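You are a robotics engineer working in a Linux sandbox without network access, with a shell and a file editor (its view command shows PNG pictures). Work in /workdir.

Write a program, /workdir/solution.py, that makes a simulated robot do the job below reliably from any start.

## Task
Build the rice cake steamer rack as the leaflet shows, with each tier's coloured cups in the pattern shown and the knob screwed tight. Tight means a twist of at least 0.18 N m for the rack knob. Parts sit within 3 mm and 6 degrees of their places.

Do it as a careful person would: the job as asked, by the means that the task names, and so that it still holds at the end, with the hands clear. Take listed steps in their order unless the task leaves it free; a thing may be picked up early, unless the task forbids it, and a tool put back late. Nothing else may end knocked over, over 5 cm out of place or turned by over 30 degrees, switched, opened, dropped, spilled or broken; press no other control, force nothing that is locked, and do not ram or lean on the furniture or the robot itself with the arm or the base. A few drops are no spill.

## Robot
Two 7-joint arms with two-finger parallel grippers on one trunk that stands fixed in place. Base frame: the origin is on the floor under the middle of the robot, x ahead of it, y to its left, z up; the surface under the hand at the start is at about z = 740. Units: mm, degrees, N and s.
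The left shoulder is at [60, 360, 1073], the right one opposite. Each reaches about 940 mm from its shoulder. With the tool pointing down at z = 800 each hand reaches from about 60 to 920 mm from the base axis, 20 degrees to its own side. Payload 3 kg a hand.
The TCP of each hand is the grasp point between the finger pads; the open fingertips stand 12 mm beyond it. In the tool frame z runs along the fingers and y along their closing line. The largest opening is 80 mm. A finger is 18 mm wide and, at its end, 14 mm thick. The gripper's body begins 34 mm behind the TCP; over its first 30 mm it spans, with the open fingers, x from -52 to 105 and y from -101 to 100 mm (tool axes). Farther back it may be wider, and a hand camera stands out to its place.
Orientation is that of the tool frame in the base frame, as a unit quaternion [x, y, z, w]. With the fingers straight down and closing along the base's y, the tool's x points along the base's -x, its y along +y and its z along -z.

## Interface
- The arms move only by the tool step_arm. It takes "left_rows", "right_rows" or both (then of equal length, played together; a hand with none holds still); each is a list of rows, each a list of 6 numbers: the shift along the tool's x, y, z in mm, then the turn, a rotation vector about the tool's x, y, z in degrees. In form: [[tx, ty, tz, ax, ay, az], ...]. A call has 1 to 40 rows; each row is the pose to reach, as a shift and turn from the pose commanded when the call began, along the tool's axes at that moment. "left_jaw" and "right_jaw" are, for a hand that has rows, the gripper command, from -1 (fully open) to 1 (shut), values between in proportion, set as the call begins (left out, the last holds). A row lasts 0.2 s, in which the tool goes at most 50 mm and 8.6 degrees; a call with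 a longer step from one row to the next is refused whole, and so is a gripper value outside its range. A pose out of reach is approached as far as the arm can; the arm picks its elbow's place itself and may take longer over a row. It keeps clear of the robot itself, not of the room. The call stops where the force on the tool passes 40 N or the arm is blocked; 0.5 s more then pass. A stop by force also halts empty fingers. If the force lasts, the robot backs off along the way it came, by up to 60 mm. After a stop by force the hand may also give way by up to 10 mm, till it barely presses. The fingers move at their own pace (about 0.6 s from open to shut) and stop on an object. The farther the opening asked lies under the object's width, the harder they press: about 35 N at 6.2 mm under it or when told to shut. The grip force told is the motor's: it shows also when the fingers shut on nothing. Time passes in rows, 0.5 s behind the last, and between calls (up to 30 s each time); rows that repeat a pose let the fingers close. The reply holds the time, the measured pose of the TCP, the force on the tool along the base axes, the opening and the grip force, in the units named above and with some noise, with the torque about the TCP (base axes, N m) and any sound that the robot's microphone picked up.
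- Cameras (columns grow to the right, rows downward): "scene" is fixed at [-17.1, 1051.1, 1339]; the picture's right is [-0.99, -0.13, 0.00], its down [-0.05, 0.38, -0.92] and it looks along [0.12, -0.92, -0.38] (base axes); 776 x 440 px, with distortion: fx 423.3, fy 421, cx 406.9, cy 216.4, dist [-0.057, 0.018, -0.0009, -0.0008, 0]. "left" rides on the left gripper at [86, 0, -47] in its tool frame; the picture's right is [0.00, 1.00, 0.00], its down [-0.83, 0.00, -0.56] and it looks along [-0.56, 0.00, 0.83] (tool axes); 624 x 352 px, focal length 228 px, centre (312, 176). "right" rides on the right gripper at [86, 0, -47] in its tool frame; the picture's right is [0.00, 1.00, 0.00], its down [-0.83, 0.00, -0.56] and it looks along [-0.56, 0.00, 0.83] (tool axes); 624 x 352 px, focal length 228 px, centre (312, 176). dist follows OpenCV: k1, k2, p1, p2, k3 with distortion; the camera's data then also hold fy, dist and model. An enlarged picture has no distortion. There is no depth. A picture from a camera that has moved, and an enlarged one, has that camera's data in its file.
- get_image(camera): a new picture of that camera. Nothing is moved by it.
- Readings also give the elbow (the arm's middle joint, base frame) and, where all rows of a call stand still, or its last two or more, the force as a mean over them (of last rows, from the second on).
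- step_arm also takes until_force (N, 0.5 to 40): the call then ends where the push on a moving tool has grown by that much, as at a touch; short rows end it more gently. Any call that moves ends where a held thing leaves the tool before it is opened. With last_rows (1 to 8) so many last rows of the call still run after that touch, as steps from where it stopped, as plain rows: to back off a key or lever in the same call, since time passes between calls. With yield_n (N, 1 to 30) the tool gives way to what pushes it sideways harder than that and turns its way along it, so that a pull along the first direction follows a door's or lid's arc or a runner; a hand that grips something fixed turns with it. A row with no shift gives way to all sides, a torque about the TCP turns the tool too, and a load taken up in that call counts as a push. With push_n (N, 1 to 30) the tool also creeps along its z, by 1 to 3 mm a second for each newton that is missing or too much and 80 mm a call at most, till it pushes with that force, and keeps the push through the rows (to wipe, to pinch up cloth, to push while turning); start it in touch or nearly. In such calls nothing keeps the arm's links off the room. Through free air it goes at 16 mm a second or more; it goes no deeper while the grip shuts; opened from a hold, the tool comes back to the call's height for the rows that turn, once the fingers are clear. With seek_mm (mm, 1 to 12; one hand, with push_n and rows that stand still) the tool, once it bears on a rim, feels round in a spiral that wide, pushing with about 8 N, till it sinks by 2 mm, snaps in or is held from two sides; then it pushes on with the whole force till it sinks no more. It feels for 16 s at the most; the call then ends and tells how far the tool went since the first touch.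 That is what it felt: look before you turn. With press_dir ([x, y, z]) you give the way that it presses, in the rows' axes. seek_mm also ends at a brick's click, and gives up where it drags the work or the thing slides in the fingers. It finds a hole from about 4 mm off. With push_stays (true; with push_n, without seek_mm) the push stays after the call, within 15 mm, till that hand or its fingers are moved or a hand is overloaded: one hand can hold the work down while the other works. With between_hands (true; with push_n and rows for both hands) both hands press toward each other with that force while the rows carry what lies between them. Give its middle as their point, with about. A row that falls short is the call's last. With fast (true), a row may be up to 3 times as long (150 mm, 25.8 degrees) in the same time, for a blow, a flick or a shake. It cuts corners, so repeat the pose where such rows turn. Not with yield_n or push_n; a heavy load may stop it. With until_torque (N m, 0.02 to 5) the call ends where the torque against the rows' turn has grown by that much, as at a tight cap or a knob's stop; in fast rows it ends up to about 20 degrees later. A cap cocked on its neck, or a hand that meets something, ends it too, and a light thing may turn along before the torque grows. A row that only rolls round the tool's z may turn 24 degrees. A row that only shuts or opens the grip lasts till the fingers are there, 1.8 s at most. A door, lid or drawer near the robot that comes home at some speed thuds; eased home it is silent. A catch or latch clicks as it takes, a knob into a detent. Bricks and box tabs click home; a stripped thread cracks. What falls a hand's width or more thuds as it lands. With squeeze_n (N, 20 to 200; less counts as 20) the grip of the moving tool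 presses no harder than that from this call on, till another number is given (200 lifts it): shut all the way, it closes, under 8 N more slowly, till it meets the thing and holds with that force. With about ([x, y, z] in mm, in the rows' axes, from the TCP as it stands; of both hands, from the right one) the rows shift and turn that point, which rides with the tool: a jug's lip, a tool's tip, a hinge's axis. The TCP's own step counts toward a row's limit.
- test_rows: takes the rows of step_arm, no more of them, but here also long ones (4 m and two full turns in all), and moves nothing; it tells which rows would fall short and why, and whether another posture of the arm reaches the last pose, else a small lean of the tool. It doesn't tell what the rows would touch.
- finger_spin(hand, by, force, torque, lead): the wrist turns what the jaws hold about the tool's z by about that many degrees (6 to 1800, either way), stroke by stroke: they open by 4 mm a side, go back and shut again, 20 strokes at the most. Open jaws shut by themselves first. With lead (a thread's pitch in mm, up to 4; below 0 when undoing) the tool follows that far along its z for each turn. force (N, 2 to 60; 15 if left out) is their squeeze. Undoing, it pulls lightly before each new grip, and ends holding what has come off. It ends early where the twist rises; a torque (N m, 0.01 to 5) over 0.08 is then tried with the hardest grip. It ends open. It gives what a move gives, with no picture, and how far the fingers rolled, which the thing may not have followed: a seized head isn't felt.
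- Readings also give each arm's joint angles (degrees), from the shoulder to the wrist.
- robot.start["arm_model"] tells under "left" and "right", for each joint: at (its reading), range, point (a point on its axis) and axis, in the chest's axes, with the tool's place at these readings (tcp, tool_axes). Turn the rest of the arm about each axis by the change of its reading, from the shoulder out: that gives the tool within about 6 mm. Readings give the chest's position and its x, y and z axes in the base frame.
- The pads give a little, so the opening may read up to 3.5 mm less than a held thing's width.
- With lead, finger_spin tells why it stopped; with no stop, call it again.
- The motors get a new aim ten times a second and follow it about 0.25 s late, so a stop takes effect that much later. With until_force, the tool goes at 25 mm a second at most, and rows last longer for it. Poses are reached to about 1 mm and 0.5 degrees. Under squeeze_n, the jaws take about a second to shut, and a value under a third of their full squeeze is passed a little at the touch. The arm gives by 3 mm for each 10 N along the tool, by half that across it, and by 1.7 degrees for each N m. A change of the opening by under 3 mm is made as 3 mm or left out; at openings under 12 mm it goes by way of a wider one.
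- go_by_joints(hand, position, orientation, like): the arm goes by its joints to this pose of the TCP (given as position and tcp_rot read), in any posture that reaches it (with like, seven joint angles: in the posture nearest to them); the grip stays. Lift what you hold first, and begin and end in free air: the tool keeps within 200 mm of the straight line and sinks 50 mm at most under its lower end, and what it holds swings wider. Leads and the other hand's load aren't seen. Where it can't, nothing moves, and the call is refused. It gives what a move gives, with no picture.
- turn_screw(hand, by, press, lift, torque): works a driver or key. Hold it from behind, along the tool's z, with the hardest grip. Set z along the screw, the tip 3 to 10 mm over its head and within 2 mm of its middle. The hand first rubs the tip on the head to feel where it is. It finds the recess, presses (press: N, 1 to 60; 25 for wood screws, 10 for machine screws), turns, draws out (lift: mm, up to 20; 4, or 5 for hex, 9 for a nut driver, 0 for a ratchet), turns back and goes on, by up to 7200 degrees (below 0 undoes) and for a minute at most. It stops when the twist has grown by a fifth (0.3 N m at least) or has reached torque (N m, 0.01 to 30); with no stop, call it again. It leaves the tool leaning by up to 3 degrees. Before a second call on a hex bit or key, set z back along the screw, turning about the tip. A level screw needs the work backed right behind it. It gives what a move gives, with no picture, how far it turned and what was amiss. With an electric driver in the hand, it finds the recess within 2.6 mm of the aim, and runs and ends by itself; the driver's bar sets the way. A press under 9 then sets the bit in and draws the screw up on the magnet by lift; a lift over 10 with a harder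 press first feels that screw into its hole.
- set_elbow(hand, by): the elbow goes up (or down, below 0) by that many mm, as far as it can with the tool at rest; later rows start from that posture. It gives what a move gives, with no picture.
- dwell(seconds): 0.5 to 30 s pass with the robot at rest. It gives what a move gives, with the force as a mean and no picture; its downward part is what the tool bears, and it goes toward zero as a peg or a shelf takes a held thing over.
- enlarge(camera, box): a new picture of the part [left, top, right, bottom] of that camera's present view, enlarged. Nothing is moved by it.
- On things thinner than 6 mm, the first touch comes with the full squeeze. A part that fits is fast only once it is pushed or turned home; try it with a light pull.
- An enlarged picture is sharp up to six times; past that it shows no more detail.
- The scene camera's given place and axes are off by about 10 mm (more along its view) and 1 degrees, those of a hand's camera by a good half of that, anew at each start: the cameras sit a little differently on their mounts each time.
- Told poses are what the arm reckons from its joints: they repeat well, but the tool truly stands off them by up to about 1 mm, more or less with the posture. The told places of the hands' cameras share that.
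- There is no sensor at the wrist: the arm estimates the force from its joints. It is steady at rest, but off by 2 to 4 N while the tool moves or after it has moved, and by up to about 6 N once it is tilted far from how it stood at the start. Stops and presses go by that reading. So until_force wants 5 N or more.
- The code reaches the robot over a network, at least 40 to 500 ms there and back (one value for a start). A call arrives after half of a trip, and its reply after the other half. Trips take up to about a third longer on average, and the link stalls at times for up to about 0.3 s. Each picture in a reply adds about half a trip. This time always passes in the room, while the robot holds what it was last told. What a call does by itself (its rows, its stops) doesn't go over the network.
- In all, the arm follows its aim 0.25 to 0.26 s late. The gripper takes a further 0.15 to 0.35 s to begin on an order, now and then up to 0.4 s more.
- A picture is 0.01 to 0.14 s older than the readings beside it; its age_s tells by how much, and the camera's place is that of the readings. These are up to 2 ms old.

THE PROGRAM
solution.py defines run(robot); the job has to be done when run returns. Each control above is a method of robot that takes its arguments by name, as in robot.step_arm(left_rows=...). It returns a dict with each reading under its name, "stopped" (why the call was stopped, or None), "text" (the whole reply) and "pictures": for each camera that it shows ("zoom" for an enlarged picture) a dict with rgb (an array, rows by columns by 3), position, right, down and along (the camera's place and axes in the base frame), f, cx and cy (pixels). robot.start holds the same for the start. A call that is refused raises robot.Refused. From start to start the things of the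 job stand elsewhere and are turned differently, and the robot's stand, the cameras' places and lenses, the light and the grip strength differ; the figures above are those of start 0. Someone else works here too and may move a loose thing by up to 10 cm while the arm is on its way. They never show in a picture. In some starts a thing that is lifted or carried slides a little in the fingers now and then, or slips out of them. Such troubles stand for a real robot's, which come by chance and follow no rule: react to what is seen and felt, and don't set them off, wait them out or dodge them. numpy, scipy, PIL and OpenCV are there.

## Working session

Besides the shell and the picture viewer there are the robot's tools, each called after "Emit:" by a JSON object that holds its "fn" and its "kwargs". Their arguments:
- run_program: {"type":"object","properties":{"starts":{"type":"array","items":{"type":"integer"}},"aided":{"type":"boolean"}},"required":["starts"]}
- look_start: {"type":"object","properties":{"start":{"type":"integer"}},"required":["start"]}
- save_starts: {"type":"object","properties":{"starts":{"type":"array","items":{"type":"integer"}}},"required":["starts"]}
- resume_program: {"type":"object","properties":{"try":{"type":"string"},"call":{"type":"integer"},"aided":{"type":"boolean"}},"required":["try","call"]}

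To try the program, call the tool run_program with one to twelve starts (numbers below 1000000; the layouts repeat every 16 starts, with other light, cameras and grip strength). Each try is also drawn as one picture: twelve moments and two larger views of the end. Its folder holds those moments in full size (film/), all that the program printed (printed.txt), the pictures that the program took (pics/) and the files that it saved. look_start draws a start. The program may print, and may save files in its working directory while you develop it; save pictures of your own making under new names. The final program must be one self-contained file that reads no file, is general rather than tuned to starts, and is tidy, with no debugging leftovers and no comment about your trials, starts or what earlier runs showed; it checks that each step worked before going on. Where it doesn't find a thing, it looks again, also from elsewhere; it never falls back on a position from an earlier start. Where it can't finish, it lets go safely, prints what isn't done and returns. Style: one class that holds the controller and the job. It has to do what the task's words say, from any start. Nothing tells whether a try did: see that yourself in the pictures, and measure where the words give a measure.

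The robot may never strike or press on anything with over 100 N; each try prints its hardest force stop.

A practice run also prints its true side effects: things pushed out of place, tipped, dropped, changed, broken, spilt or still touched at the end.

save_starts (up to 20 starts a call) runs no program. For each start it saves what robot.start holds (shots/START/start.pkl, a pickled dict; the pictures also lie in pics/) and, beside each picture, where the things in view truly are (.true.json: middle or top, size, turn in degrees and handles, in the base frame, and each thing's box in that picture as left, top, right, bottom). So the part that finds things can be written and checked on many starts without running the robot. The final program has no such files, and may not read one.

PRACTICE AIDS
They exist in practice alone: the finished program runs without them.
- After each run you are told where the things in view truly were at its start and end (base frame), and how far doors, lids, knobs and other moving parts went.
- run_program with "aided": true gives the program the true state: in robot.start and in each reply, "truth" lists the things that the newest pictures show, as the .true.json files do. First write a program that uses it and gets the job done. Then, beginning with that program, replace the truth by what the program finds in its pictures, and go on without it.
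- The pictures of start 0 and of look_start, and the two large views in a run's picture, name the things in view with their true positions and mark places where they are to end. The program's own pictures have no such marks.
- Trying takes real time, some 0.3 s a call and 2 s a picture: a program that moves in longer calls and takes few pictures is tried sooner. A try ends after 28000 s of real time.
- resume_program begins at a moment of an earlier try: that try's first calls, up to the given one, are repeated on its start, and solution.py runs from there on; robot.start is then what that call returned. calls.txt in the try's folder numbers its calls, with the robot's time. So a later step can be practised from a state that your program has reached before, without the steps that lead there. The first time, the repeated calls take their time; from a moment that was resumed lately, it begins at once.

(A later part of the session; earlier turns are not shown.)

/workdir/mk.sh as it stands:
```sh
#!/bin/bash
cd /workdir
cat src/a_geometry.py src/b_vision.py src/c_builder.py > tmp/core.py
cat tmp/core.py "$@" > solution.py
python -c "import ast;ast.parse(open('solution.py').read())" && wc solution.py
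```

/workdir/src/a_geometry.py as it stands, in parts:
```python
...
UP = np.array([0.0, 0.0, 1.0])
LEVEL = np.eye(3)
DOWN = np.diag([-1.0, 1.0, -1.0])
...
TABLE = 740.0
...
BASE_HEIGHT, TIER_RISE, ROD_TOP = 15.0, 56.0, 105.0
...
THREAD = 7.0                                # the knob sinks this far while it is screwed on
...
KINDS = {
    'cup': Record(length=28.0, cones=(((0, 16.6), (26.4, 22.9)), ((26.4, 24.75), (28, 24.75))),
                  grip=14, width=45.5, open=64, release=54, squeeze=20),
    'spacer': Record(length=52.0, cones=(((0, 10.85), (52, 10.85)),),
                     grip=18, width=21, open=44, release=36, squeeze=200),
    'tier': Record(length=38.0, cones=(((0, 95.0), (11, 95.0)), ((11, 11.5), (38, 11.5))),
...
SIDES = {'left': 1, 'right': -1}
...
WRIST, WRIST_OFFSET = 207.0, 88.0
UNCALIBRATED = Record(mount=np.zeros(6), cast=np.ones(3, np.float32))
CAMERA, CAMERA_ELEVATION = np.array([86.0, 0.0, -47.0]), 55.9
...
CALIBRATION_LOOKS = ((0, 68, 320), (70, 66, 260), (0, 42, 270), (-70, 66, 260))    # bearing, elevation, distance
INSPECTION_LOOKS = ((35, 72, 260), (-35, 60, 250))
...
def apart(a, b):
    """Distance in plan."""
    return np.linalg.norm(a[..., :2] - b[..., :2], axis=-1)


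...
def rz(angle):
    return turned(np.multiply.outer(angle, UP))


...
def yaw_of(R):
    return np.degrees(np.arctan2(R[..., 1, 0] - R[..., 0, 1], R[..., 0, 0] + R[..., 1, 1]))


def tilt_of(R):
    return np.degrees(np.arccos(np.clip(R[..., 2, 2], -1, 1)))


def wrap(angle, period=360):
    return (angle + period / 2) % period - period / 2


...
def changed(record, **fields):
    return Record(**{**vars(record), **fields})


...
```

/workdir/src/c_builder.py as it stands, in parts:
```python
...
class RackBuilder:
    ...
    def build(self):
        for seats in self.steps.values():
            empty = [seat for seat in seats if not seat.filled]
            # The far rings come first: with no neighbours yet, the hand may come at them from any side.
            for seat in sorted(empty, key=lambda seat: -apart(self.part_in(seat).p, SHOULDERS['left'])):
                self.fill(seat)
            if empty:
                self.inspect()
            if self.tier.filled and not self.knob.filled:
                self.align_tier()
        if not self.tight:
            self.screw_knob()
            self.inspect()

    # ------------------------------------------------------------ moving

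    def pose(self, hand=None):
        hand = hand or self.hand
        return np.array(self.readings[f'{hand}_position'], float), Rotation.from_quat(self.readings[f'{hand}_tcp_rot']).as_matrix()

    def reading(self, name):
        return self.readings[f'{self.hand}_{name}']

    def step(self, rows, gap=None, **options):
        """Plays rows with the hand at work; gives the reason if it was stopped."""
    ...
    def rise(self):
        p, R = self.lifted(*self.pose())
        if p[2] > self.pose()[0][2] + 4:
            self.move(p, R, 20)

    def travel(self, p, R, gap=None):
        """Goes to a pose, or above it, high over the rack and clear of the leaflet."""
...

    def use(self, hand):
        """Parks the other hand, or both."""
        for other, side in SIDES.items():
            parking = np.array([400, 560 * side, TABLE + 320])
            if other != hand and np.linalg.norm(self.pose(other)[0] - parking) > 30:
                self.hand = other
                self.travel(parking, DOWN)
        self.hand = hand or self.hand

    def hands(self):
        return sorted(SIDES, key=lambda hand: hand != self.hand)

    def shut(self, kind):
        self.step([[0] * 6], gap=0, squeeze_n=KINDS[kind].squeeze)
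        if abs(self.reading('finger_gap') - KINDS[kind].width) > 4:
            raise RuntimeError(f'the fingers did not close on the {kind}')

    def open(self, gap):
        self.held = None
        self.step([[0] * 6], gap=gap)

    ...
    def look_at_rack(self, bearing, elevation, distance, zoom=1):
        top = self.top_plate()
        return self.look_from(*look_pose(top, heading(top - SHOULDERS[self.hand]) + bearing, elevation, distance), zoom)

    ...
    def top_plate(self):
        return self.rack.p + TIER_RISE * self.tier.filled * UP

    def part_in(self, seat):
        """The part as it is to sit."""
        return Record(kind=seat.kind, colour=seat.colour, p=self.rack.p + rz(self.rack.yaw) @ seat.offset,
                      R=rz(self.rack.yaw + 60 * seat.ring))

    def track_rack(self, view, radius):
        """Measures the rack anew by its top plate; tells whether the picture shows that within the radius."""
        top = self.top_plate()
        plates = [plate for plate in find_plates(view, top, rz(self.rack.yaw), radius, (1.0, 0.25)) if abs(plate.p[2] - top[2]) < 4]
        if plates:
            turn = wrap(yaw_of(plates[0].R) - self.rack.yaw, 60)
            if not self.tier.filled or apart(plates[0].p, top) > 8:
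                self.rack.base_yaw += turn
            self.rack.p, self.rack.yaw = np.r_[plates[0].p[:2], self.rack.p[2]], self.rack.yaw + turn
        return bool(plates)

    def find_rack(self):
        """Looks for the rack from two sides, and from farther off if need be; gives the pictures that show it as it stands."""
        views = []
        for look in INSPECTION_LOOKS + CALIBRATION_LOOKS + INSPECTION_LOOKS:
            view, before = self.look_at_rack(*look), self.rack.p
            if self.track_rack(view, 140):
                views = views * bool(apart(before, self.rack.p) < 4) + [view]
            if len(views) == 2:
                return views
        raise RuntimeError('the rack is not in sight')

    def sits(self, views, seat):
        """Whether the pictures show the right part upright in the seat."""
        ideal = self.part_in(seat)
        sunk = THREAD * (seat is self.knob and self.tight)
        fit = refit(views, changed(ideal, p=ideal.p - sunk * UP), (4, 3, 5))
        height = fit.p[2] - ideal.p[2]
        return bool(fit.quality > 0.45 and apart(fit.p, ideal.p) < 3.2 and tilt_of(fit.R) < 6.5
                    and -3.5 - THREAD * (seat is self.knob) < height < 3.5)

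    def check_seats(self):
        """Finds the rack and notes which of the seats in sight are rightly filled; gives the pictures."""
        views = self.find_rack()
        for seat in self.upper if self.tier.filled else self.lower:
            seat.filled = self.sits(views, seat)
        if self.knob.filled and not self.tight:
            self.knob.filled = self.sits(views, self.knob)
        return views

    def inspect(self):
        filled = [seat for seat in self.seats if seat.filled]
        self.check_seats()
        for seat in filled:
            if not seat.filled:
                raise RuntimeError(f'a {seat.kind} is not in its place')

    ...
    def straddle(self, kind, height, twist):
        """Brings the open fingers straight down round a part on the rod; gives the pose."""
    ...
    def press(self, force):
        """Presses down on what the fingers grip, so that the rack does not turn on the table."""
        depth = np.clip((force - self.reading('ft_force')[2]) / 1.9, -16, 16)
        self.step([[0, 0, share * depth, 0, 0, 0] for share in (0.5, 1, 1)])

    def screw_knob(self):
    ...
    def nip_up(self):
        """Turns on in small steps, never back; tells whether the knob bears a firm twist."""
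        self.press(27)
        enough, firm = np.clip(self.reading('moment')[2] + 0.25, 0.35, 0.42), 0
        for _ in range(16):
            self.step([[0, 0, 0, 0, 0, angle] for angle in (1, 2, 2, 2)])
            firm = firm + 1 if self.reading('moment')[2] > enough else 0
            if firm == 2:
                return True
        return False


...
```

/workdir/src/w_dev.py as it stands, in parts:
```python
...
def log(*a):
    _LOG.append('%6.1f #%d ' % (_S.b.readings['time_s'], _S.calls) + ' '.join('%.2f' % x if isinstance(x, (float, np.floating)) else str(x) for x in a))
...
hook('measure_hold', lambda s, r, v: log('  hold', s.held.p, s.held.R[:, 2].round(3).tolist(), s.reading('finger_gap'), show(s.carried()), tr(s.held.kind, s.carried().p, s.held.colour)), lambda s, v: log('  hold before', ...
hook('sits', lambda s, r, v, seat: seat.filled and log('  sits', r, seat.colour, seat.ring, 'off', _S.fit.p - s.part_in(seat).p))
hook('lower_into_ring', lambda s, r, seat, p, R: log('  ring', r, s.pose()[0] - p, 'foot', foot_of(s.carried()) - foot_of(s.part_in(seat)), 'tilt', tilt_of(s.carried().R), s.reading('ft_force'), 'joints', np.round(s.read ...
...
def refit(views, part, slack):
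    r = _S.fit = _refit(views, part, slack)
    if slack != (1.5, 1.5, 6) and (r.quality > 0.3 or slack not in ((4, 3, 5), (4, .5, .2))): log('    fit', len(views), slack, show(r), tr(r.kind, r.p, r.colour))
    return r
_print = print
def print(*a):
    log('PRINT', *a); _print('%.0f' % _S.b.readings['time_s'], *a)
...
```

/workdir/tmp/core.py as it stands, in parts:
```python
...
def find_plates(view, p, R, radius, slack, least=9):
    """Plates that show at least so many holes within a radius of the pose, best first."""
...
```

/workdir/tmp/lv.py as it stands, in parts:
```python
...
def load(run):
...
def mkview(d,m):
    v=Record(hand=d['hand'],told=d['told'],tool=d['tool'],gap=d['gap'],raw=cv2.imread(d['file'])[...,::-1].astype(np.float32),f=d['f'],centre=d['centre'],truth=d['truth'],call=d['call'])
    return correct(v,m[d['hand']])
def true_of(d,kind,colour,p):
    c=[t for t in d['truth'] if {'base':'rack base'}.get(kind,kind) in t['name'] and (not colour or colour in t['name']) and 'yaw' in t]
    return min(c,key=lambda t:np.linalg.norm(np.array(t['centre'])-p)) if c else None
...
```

Emit:
{"fn": "run_program", "kwargs": {"starts": [32], "aided": true}}

```text
start 32: the program ran to its end; ended at 113 s after 51 calls; force stops 0; side effects: none; picture: runs/015_start32/film.png
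truly, at the start (base frame, mm): steamer rack base middle [574.0, -172.0, 800.0], turned -87.0 degrees; pink cake cup middle [672.0, 172.0, 762.0], turned -108.0 degrees; green cake cup middle [405.0, 122.0, 762.0], turned 64.0 degrees; pink cake cup middle [715.0, 254.0, 759.0], turned 135.0 degrees; green cake cup middle [498.0, 126.0, 762.0], turned -90.0 degrees; pink cake cup middle [492.0, 206.0, 762.0], turned 55.0 degrees; green cake cup middle [688.0, 19.0, 762.0], turned 125.0 degrees; yellow cake cup middle [485.0, 18.0, 762.0], turned 95.0 degrees; yellow cake cup middle [696.0, 92.0, 762.0], turned 6.0 degrees; purple cake cup middle [413.0, 337.0, 754.0], turned -49.0 degrees; yellow cake cup middle [564.0, 46.0, 762.0], turned -172.0 degrees; yellow cake cup middle [576.0, 318.0, 754.0], turned -161.0 degrees; purple cake cup middle [580.0, 209.0, 762.0], turned -90.0 degrees; spacer tube middle [405.0, -233.0, 766.0], turned 18.0 degrees; steamer rack tier middle [598.0, -442.0, 767.0], turned 29.0 degrees; rack knob middle [367.0, -406.0, 755.0], turned -8.0 degrees
truly, at the end (base frame, mm): steamer rack base middle [574.0, -172.0, 800.0], turned -87.0 degrees; pink cake cup middle [672.0, 172.0, 762.0], turned -108.0 degrees; green cake cup middle [405.0, 122.0, 762.0], turned 64.0 degrees; pink cake cup middle [715.0, 254.0, 759.0], turned 135.0 degrees; green cake cup middle [498.0, 126.0, 762.0], turned -90.0 degrees; pink cake cup middle [492.0, 206.0, 762.0], turned 55.0 degrees; green cake cup middle [688.0, 19.0, 762.0], turned 125.0 degrees; yellow cake cup middle [485.0, 18.0, 762.0], turned 95.0 degrees; yellow cake cup middle [696.0, 92.0, 762.0], turned 6.0 degrees; purple cake cup middle [413.0, 337.0, 754.0], turned -49.0 degrees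; yellow cake cup middle [564.0, 46.0, 762.0], turned -172.0 degrees; yellow cake cup middle [576.0, 318.0, 754.0], turned -161.0 degrees; purple cake cup middle [580.0, 209.0, 762.0], turned -90.0 degrees; spacer tube middle [405.0, -233.0, 766.0], turned 18.0 degrees; steamer rack tier middle [598.0, -442.0, 767.0], turned 29.0 degrees; rack knob middle [367.0, -406.0, 755.0], turned -8.0 degrees
ow: [101.9, -301.0, 1392.0]
right hand out of reach, approached as far as the arm can: row 1
chest position: [-0.1, -0.0, 1073.0]
chest axes: [[1.0, 0.0, 0.0], [0.0, 1.0, 0.0001], [0.0, -0.0001, 1.0]] [117.1, 15.3, -129.1, 128.7, 7.0, 79.3, -17.4] [101.9, -301.0, 1392.0]
right_elbow: [94.0, -336.9, 1397.0]
right hand out of reach, approached as far as the arm can: row 1
chest position: [-0.1, 0.1, 1073.0]
chest axes: [[1.0, 0.0, 0.0], [0.0, 1.0, 0.0], [0.0, 0.0, 1.0]] [140.7, 10.8, -151.0, 128.8, 1.3, 78.9, -12.1] [94.0, -336.9, 1397.0]
[117.2, 30.0, -149.7, 146.3, 16.7, 61.6, -44.4]
113.0 None [-7.1, -27.9, -21.9, 146.6, -11.8, 60.4, -20.9] [400.7, -559.8, 1059.5]
```

```bash
cd /workdir && cat runs/015_start32/dev.txt | cut -c1-140
```

```text
190 [ 420. -379. 1057.] [  2. -20.  -4. 139.  -2.  80.  -1.] lean 19 [  30. -366. 1398.]
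192 [ 670. -360. 1060.] [ 2. 24. -3. 85.  1. 90. -1.] lean 19 [ 263. -356. 1329.]
194 [ 640.  -89. 1060.] [18. 29.  6. 77.  5. 91. 23.] lean 19 [ 271. -281. 1309.]
196 [ 430.  -90. 1058.] [ 22.  -5.  10. 124.  11.  77.  27.] lean 19 [ 104. -327. 1395.]
198 [ 569. -179.  934.] [ 16.  16.   6. 117. -12.  62. -26.] lean 16 [ 217. -305. 1354.]
200 [ 532. -160.  918.] [ 19.   8.   3. 132.   3.  42.  36.] lean 4 [ 179. -313. 1374.]
202 [ 515. -145.  898.] [ 24.   7.   2. 140.  -6.  27.  60.] lean 6 [ 171. -309. 1376.]
204 [ 515. -146.  897.] [ 24.   7.   1. 141.  -6.  26.  60.] lean 6 [ 170. -309. 1376.]
207 [ 440. -449. 1060.] [  7. -16. -17. 134.  -8.  80.  -7.] lean 19 [  53. -385. 1399.]
209 [ 690. -428. 1056.] [  5.  30. -15.  77.   4.  93. -10.] lean 19 [ 288. -360. 1307.]
211 [ 660. -159. 1056.] [21. 28. -6. 78.  8. 92. 15.] lean 19 [ 271. -287. 1312.]
213 [ 449. -160. 1057.] [ 26.  -8.  -2. 127.   7.  78.  22.] lean 19 [  97. -345. 1397.]
216 [ 401. -560. 1059.] [  3. -30. -31. 146. -17.  62. -17.] lean 0 [ -35. -408. 1382.]
265 [ 480. -390. 1058.] [ 15. -10. -18. 129.  -4.  80.  -0.] lean 19 [  90. -378. 1398.]
267 [ 731. -370. 1058.] [ 10.  40. -18.  61.  10. 100.  -6.] lean 19 [ 324. -339. 1264.]
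269 [ 687. -105. 1057.] [ 26.  40. -10.  61.  12.  98.  17.] lean 19 [ 303. -256. 1265.]
271 [ 491. -101. 1056.] [ 35.   3.  -8. 115.   9.  80.  24.] lean 19 [ 147. -312. 1384.]
273 [ 567. -178.  933.] [ 33.  16. -11. 118.  -6.  60. -30.] lean 16 [ 206. -285. 1355.]
275 [ 532. -161.  919.] [ 36.   8. -14. 132.   7.  42.  32.] lean 4 [ 173. -302. 1374.]
277 [ 515. -145.  898.] [ 41.   7. -15. 140.  -1.  27.  57.] lean 6 [ 164. -298. 1376.]
279 [ 514. -147.  897.] [ 41.   7. -15. 141.  -1.  27.  57.] lean 6 [ 164. -298. 1376.]
282 [ 408. -397. 1058.] [ 27. -25. -29. 141. -11.  81.   6.] lean 19 [  15. -428. 1389.]
284 [ 657. -377. 1056.] [ 25.  25. -33.  88.  11.  90. -10.] lean 19 [ 258. -317. 1329.]
286 [ 630. -105. 1056.] [ 40.  28. -24.  82.  16.  91.  15.] lean 19 [ 244. -246. 1317.]
288 [ 419. -106. 1057.] [ 50.  -8. -18. 128.   8.  76.  30.] lean 19 [ 100. -353. 1397.]
291 [ 401. -560. 1058.] [ 19. -37. -46. 146. -28.  65.  -7.] lean 0 [ -58. -464. 1359.]
312 [ 460. -447. 1056.] [ 33. -16. -41. 131. -12.  80.  -1.] lean 19 [  69. -419. 1394.]
314 [ 711. -429. 1057.] [ 19.  40. -38.  68.  18.  98. -16.] lean 19 [ 315. -325. 1274.]
316 [ 679. -158. 1059.] [ 38.  36. -32.  71.  21.  97.   7.] lean 19 [ 278. -245. 1287.]
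318 [ 470. -158. 1058.] [ 57.  -5. -33. 123.   5.  78.  23.] lean 19 [ 119. -350. 1394.]
320 [ 569. -179.  933.] [ 53.  19. -33. 117.   1.  60. -36.] lean 16 [ 195. -253. 1350.]
322 [ 532. -160.  919.] [ 62.  11. -39. 132.  14.  44.  28.] lean 4 [ 164. -277. 1371.]
324 [ 515. -145.  898.] [ 68.  10. -41. 141.   8.  26.  50.] lean 6 [ 153. -275. 1374.]
326 [ 516. -146.  897.] [ 68.  10. -42. 141.   7.  27.  52.] lean 7 [ 153. -273. 1374.]
331 [ 465. -374. 1058.] [ 55. -21. -53. 131. -14.  81.  12.] lean 19 [  76. -452. 1386.]
333 [ 716. -352. 1056.] [ 30.  43. -47.  68.  26. 100. -14.] lean 19 [ 312. -283. 1266.]
335 [ 682.  -87. 1059.] [ 45.  46. -42.  58.  32. 103.  10.] lean 19 [ 291. -209. 1248.]
337 [ 475.  -85. 1059.] [ 80.   3. -51. 116.  12.  80.  25.] lean 19 [ 135. -303. 1386.]
340 [ 402. -560. 1061.] [ 34. -49. -56. 144. -41.  74.   3.] lean 0 [ -75. -533. 1315.]
361 [ 405. -417. 1058.] [ 48. -35. -49. 140. -24.  86.  14.] lean 19 [  15. -503. 1363.]
363 [ 658. -398. 1057.] [ 41.  34. -58.  87.  23.  93. -19.] lean 19 [ 268. -272. 1309.]
365 [ 626. -127. 1058.] [ 60.  34. -53.  84.  29.  94.   5.] lean 19 [ 226. -205. 1308.]
367 [ 416. -127. 1056.] [ 85. -18. -53. 131.  -3.  75.  37.] lean 18 [ 121. -416. 1389.]
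369 [ 568. -180.  932.] [ 72.  26. -53. 117.  12.  62. -43.] lean 17 [ 179. -209. 1337.]
371 [ 532. -160.  918.] [ 88.  21. -66. 131.  30.  48.  16.] lean 4 [ 140. -216. 1355.]
373 [ 477. -436. 1057.] [ 107.   20. -120.  129.   11.   80.  -22.] lean 19 [ 109. -275. 1385.]
```

```bash
cd /workdir && ./mk.sh src/w_dev.py >/dev/null; cd tmp; cat > k1.py <<'E'
from lv import *
for run in ('012_start32','012_start33','012_start37'):
    V,m=load(run)
    for a,d in zip(V[16:],V[17:]):
        if a['hand']==d['hand'] and d['call']-a['call']==2 and not d['held'] and d['f']==V[0]['f'] and a['f']==d['f'] and 900<d['tool'][0][2]<1035 and 900<a['tool'][0][2]<1035:
            B=true_of(d,'base',None,np.zeros(3))
            if not B or apart(np.array(B['centre']),d['tool'][0])>60 or apart(np.array(B['centre']),a['tool'][0])>60: continue
            c=np.r_[B['centre'][:2],755]; vs=[mkview(a,m),mkview(d,m)]
            T=true_of(d,'tier',None,c); tier=T and apart(np.array(T['centre']),c)<9
            kind='knob' if tier else 'spacer'; t=true_of(d,kind,None,c); on=bool(t and apart(np.array(t['centre']),c)<9)
            out=[]
            for h in ((113,109.5,106) if tier else (27,)):
                f=refit(vs,Record(kind=kind,colour=None,p=c+h*UP,R=LEVEL),(4,3,5)); out.append('q%.2f %s t%.1f'%(f.quality,f.p-c,tilt_of(f.R)))
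            print(run[-2:],d['call'],kind,on,out,[p.count for p in find_plates(vs[0],c+56*UP,rz(-90),14,(1,.25),5) if abs(p.p[2]-811)<4])
E
python k1.py
```

```text
32 179 spacer False ['q0.31 [ 0.5 -2.4 28.7] t4.8'] []
32 200 spacer False ['q0.23 [ 2.3 -0.  28.8] t5.1'] []
32 226 spacer False ['q0.30 [ 0.4 -2.3 28.4] t4.9'] []
32 254 spacer True ['q0.65 [ 0.3  1.  26.3] t0.9'] []
32 275 spacer True ['q0.61 [-0.   0.3 25.1] t0.4'] []
32 301 spacer True ['q0.66 [ 0.6  0.7 26.1] t0.6'] [np.int64(5)]
32 322 spacer True ['q0.68 [-0.3  0.1 25.7] t0.5'] []
32 350 spacer True ['q0.64 [ 0.5  0.9 26.3] t0.7'] []
32 371 spacer True ['q0.67 [-0.7  0.2 25.8] t0.6'] []
32 392 spacer True ['q0.66 [ 0.3  0.4 25.3] t0.4'] []
32 413 spacer True ['q0.64 [-0.2  0.1 25.5] t0.6'] []
32 439 spacer True ['q0.67 [ 0.3  0.6 25.7] t0.7'] []
32 460 spacer True ['q0.61 [-0.5 -0.4 25.9] t0.3'] []
32 495 spacer True ['q0.71 [ 0.4  0.4 25.7] t0.8'] []
32 522 spacer True ['q0.67 [ 0.3  0.6 25.5] t0.6'] [np.int64(5)]
32 553 knob False ['q0.05 [  1.6   1.3 113.2] t0.4', 'q0.06 [  1.7   2.4 110.5] t0.2', 'q0.07 [  2.5   2.8 106.7] t0.9'] [np.int64(29), np.int64(6)]
32 609 knob False ['q0.10 [  3.4  -1.8 113.7] t0.9', 'q0.10 [  3.8  -2.8 110.9] t1.0', 'q0.07 [ -2.   -0.9 105.8] t0.6'] [np.int64(28)]
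32 685 knob False ['q0.11 [  3.7  -2.1 113.1] t0.8', 'q0.11 [  2.   -2.6 110.4] t0.8', 'q0.08 [ -2.   -0.4 106.1] t0.6'] [np.int64(25), np.int64(5)]
32 714 knob True ['q0.83 [  0.8   0.7 112.1] t1.2', 'q0.83 [  0.8   0.5 111.8] t1.0', 'q0.83 [  0.9   0.3 111.4] t1.1'] [np.int64(23), np.int64(5), np.int64(5)]
32 825 knob True ['q0.82 [ -1.2  -0.5 105.2] t1.2', 'q0.88 [ -0.9  -0.4 104.6] t1.2', 'q0.87 [ -0.6  -0.3 104. ] t1.7'] [np.int64(24)]
33 162 spacer False ['q0.19 [ 0.8  0.3 27.1] t1.3'] []
33 192 spacer True ['q0.62 [-0.   0.  26.9] t0.9'] []
33 223 knob False ['q0.07 [  0.5  -2.  112.5] t0.3', 'q0.06 [  0.8  -1.  109.4] t0.2', 'q0.06 [  1.2   0.4 106.1] t0.3'] [np.int64(30)]
33 366 knob False ['q0.10 [ -3.3   0.3 112.7] t0.7', 'q0.10 [ -3.   -1.8 109.7] t0.3', 'q0.10 [ -2.5  -2.9 107.1] t0.8'] [np.int64(27), np.int64(6)]
33 396 knob True ['q0.76 [ -0.2  -1.  112. ] t2.0', 'q0.76 [ -0.2  -1.2 111.6] t2.4', 'q0.75 [ -0.1  -1.4 111.2] t2.7'] [np.int64(24), np.int64(6), np.int64(5)]
33 398 knob True ['q0.69 [ -0.2  -0.7 112.3] t1.4', 'q0.68 [ -0.1  -0.7 112.2] t1.5', 'q0.63 [ -0.2  -0.6 112.1] t0.6'] [np.int64(18)]
33 495 knob True ['q0.84 [ -0.9  -0.9 105.8] t1.9', 'q0.87 [ -0.7  -1.1 105. ] t1.5', 'q0.87 [ -0.6  -1.4 104.4] t1.2'] [np.int64(24)]
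37 158 spacer False ['q0.21 [ 1.4  0.6 27.4] t0.3'] [np.int64(5)]
37 195 spacer False ['q0.19 [ 2.1  1.9 26.1] t3.0'] [np.int64(6)]
37 218 spacer False ['q0.14 [ 1.2  0.8 27.3] t1.4'] []
37 220 spacer False ['q0.12 [ 0.  -0.1 25.8] t2.1'] []
37 222 spacer False ['q0.17 [ 1.4 -0.  26.4] t1.2'] []
37 258 spacer False ['q0.22 [ 1.6  0.2 27.8] t2.0'] [np.int64(5)]
37 281 spacer True ['q0.64 [ 0.5 -0.2 25.5] t0.6'] []
37 307 knob False ['q0.04 [  0.5   2.1 113.3] t0.4', 'q0.04 [  0.8   2.9 110.1] t0.1', 'q0.06 [  1.1  -2.1 104.9] t0.8'] [np.int64(30)]
37 330 knob False ['q0.02 [  1.1   0.1 113.3] t0.1', 'q0.04 [  1.2  -3.2 108.6] t0.6', 'q0.05 [  1.3  -1.9 105.6] t0.4'] [np.int64(28)]
37 433 knob False ['q0.16 [ -0.5   4.3 112.5] t0.7', 'q0.14 [ -1.4   2.7 109.7] t0.8', 'q0.11 [ -0.8  -0.6 106.4] t1.9'] [np.int64(26)]
37 464 knob True ['q0.71 [  1.1  -0.8 112. ] t0.9', 'q0.70 [  1.3  -0.7 111.6] t0.6', 'q0.70 [  1.5  -0.7 111.2] t0.7'] [np.int64(23)]
37 466 knob True ['q0.63 [  1.   -0.6 111.9] t0.4', 'q0.62 [  1.   -0.6 111.8] t0.3', 'q0.62 [  1.   -0.6 111.7] t0.3'] [np.int64(19)]
37 589 knob True ['q0.76 [  0.9  -0.5 105.6] t0.3', 'q0.83 [  1.1  -0.4 105.1] t0.8', 'q0.82 [  1.2  -0.4 104.8] t1.3'] [np.int64(22)]
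```

```bash
cd /workdir && python - <<'E'
def sub(f,a,b,n=1):
    s=open(f).read(); assert a in s,(f,a); open(f,'w').write(s.replace(a,b,n))
A='src/a_geometry.py';B='src/b_vision.py';C='src/c_builder.py';W='src/w_dev.py'
s=open(C).read()
a=s.index("    def find_rack(");b=s.index("    def inspect(")
s=s[:a]+'''    def find_rack(self):
        """Looks for the rack from two sides, and from farther off if need be; gives the pictures that show it as it stands."""
        views, aside = [], (15, 0, -15)[self.surveys % 3]
        for bearing, elevation, distance in INSPECTION_LOOKS + CALIBRATION_LOOKS + INSPECTION_LOOKS:
            view, before = self.look_at_rack(bearing + aside, elevation, distance), self.rack.p
            if self.spacer.filled and not self.tier.filled and not self.held:       # it may have slid home by itself
                self.tier.filled = bool(self.plate_at(view, before + TIER_RISE * UP, 14))
            if self.track_rack(view, 140):
                views = views * bool(apart(before, self.rack.p) < 4) + [view]
            if len(views) == 2:
                return views
        raise RuntimeError('the rack is not in sight')

    def sits(self, views, seat, sunk=0.0):
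        """Whether the pictures show the right part upright in the seat."""
        ideal = self.part_in(seat)
        p = ideal.p - sunk * UP
        fit = refit(views, changed(ideal, p=p), (4, 3, 5))
        return bool(fit.quality > 0.45 and apart(fit.p, p) < 3.2 and abs(fit.p[2] - p[2]) < 3.5 and tilt_of(fit.R) < 6.5)

    def check_seats(self):
        """Finds the rack and notes which of the seats in sight are rightly filled; gives the pictures."""
        views = self.find_rack()
        for seat in self.upper if self.tier.filled else self.lower + [self.spacer]:
            seat.filled = self.sits(views, seat)
        if self.tier.filled:
            screwed_down = self.sits(views, self.knob, THREAD)
            self.knob.filled = screwed_down or self.sits(views, self.knob)
            self.tight = self.tight and screwed_down
        return views

'''+s[b:]
a=s.index("    def track_rack(");b=s.index("    def find_rack(")
s=s[:a]+'''    def plate_at(self, view, p, radius):
        plates = find_plates(view, p, rz(self.rack.yaw), radius, (1.0, 0.25))
        return next((plate for plate in plates if abs(plate.p[2] - p[2]) < 4), None)

    def track_rack(self, view, radius):
        """Measures the rack anew by its top plate; tells whether the picture shows that within the radius."""
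        plate = self.plate_at(view, self.top_plate(), radius)
        if plate:
            turn = wrap(yaw_of(plate.R) - self.rack.yaw, 60)
            if not self.tier.filled or apart(plate.p, self.rack.p) > 8:
                self.rack.base_yaw += turn
            self.rack.p, self.rack.yaw = np.r_[plate.p[:2], self.rack.p[2]], self.rack.yaw + turn
        return bool(plate)

'''+s[b:]
a=s.index("    def use(");b=s.index("    def hands(")
s=s[:a]+'''    def use(self, hand):
        """Parks the other hand, or both. An upper arm that has wound round over many moves is unwound there."""
        for other, side in SIDES.items():
            parking = np.array([400, 560 * side, TABLE + 320])
            wound = abs(self.readings[f'{other}_joint angles'][2]) > 40
            if wound or other != hand and np.linalg.norm(self.pose(other)[0] - parking) > 30:
                self.hand = other
                self.travel(parking, DOWN)
            if wound:
                self.readings = self.robot.go_by_joints(hand=other, position=parking.tolist(), orientation=[0, 1, 0, 0],
                                                        like=PARKED_JOINTS)
        self.hand = hand or self.hand

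'''+s[b:]
open(C,'w').write(s)
sub(A,"UNCALIBRATED =","PARKED_JOINTS = [-30, -25, 0, 145, 0, 60, -30]\nUNCALIBRATED =")
sub(C,'''            self.screw_knob()
            self.inspect()
''','''            self.screw_knob()
            self.inspect()
        if not self.tight:
            raise RuntimeError('the knob is not screwed all the way down')
''')
sub(C,'''            firm = firm + 1 if self.reading('moment')[2] > enough else 0
            if firm == 2:
''','''            twist = self.reading('moment')[2]
            firm = firm + 1 if twist > enough else 0
            if firm == 2 or twist > enough + 0.2:
''')
sub(W,"lambda s, r, v, seat: seat.filled and log(","lambda s, r, v, seat, *a: seat.filled and log(")
sub(W,"_print = print","""def undo_test(b):
    if not b.tight: return
    b.straddle('knob', b.knob.offset[2] + KINDS['knob'].grip - THREAD / 2, 0)
    b.shut('knob'); b.press(27); out = [b.reading('moment')[2]]
    for a in [-1] * 8 + [-5] * 4:
        b.step([[0, 0, 0, 0, 0, a]] * 3); out.append(b.reading('moment')[2])
    log('UNDO', out); b.press(0); b.open(48); b.rise()
_print = print""")
E
echo "after_run = undo_test" > dev/undo.py; ./mk.sh src/w_dev.py dev/undo.py; python -m pyflakes solution.py 2>&1 | head; python tmp/off2.py 2>&1 | tail -5 | cut -c1-250
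```

```text
 1434  9043 72525 solution.py
python3.13: No module named pyflakes
```

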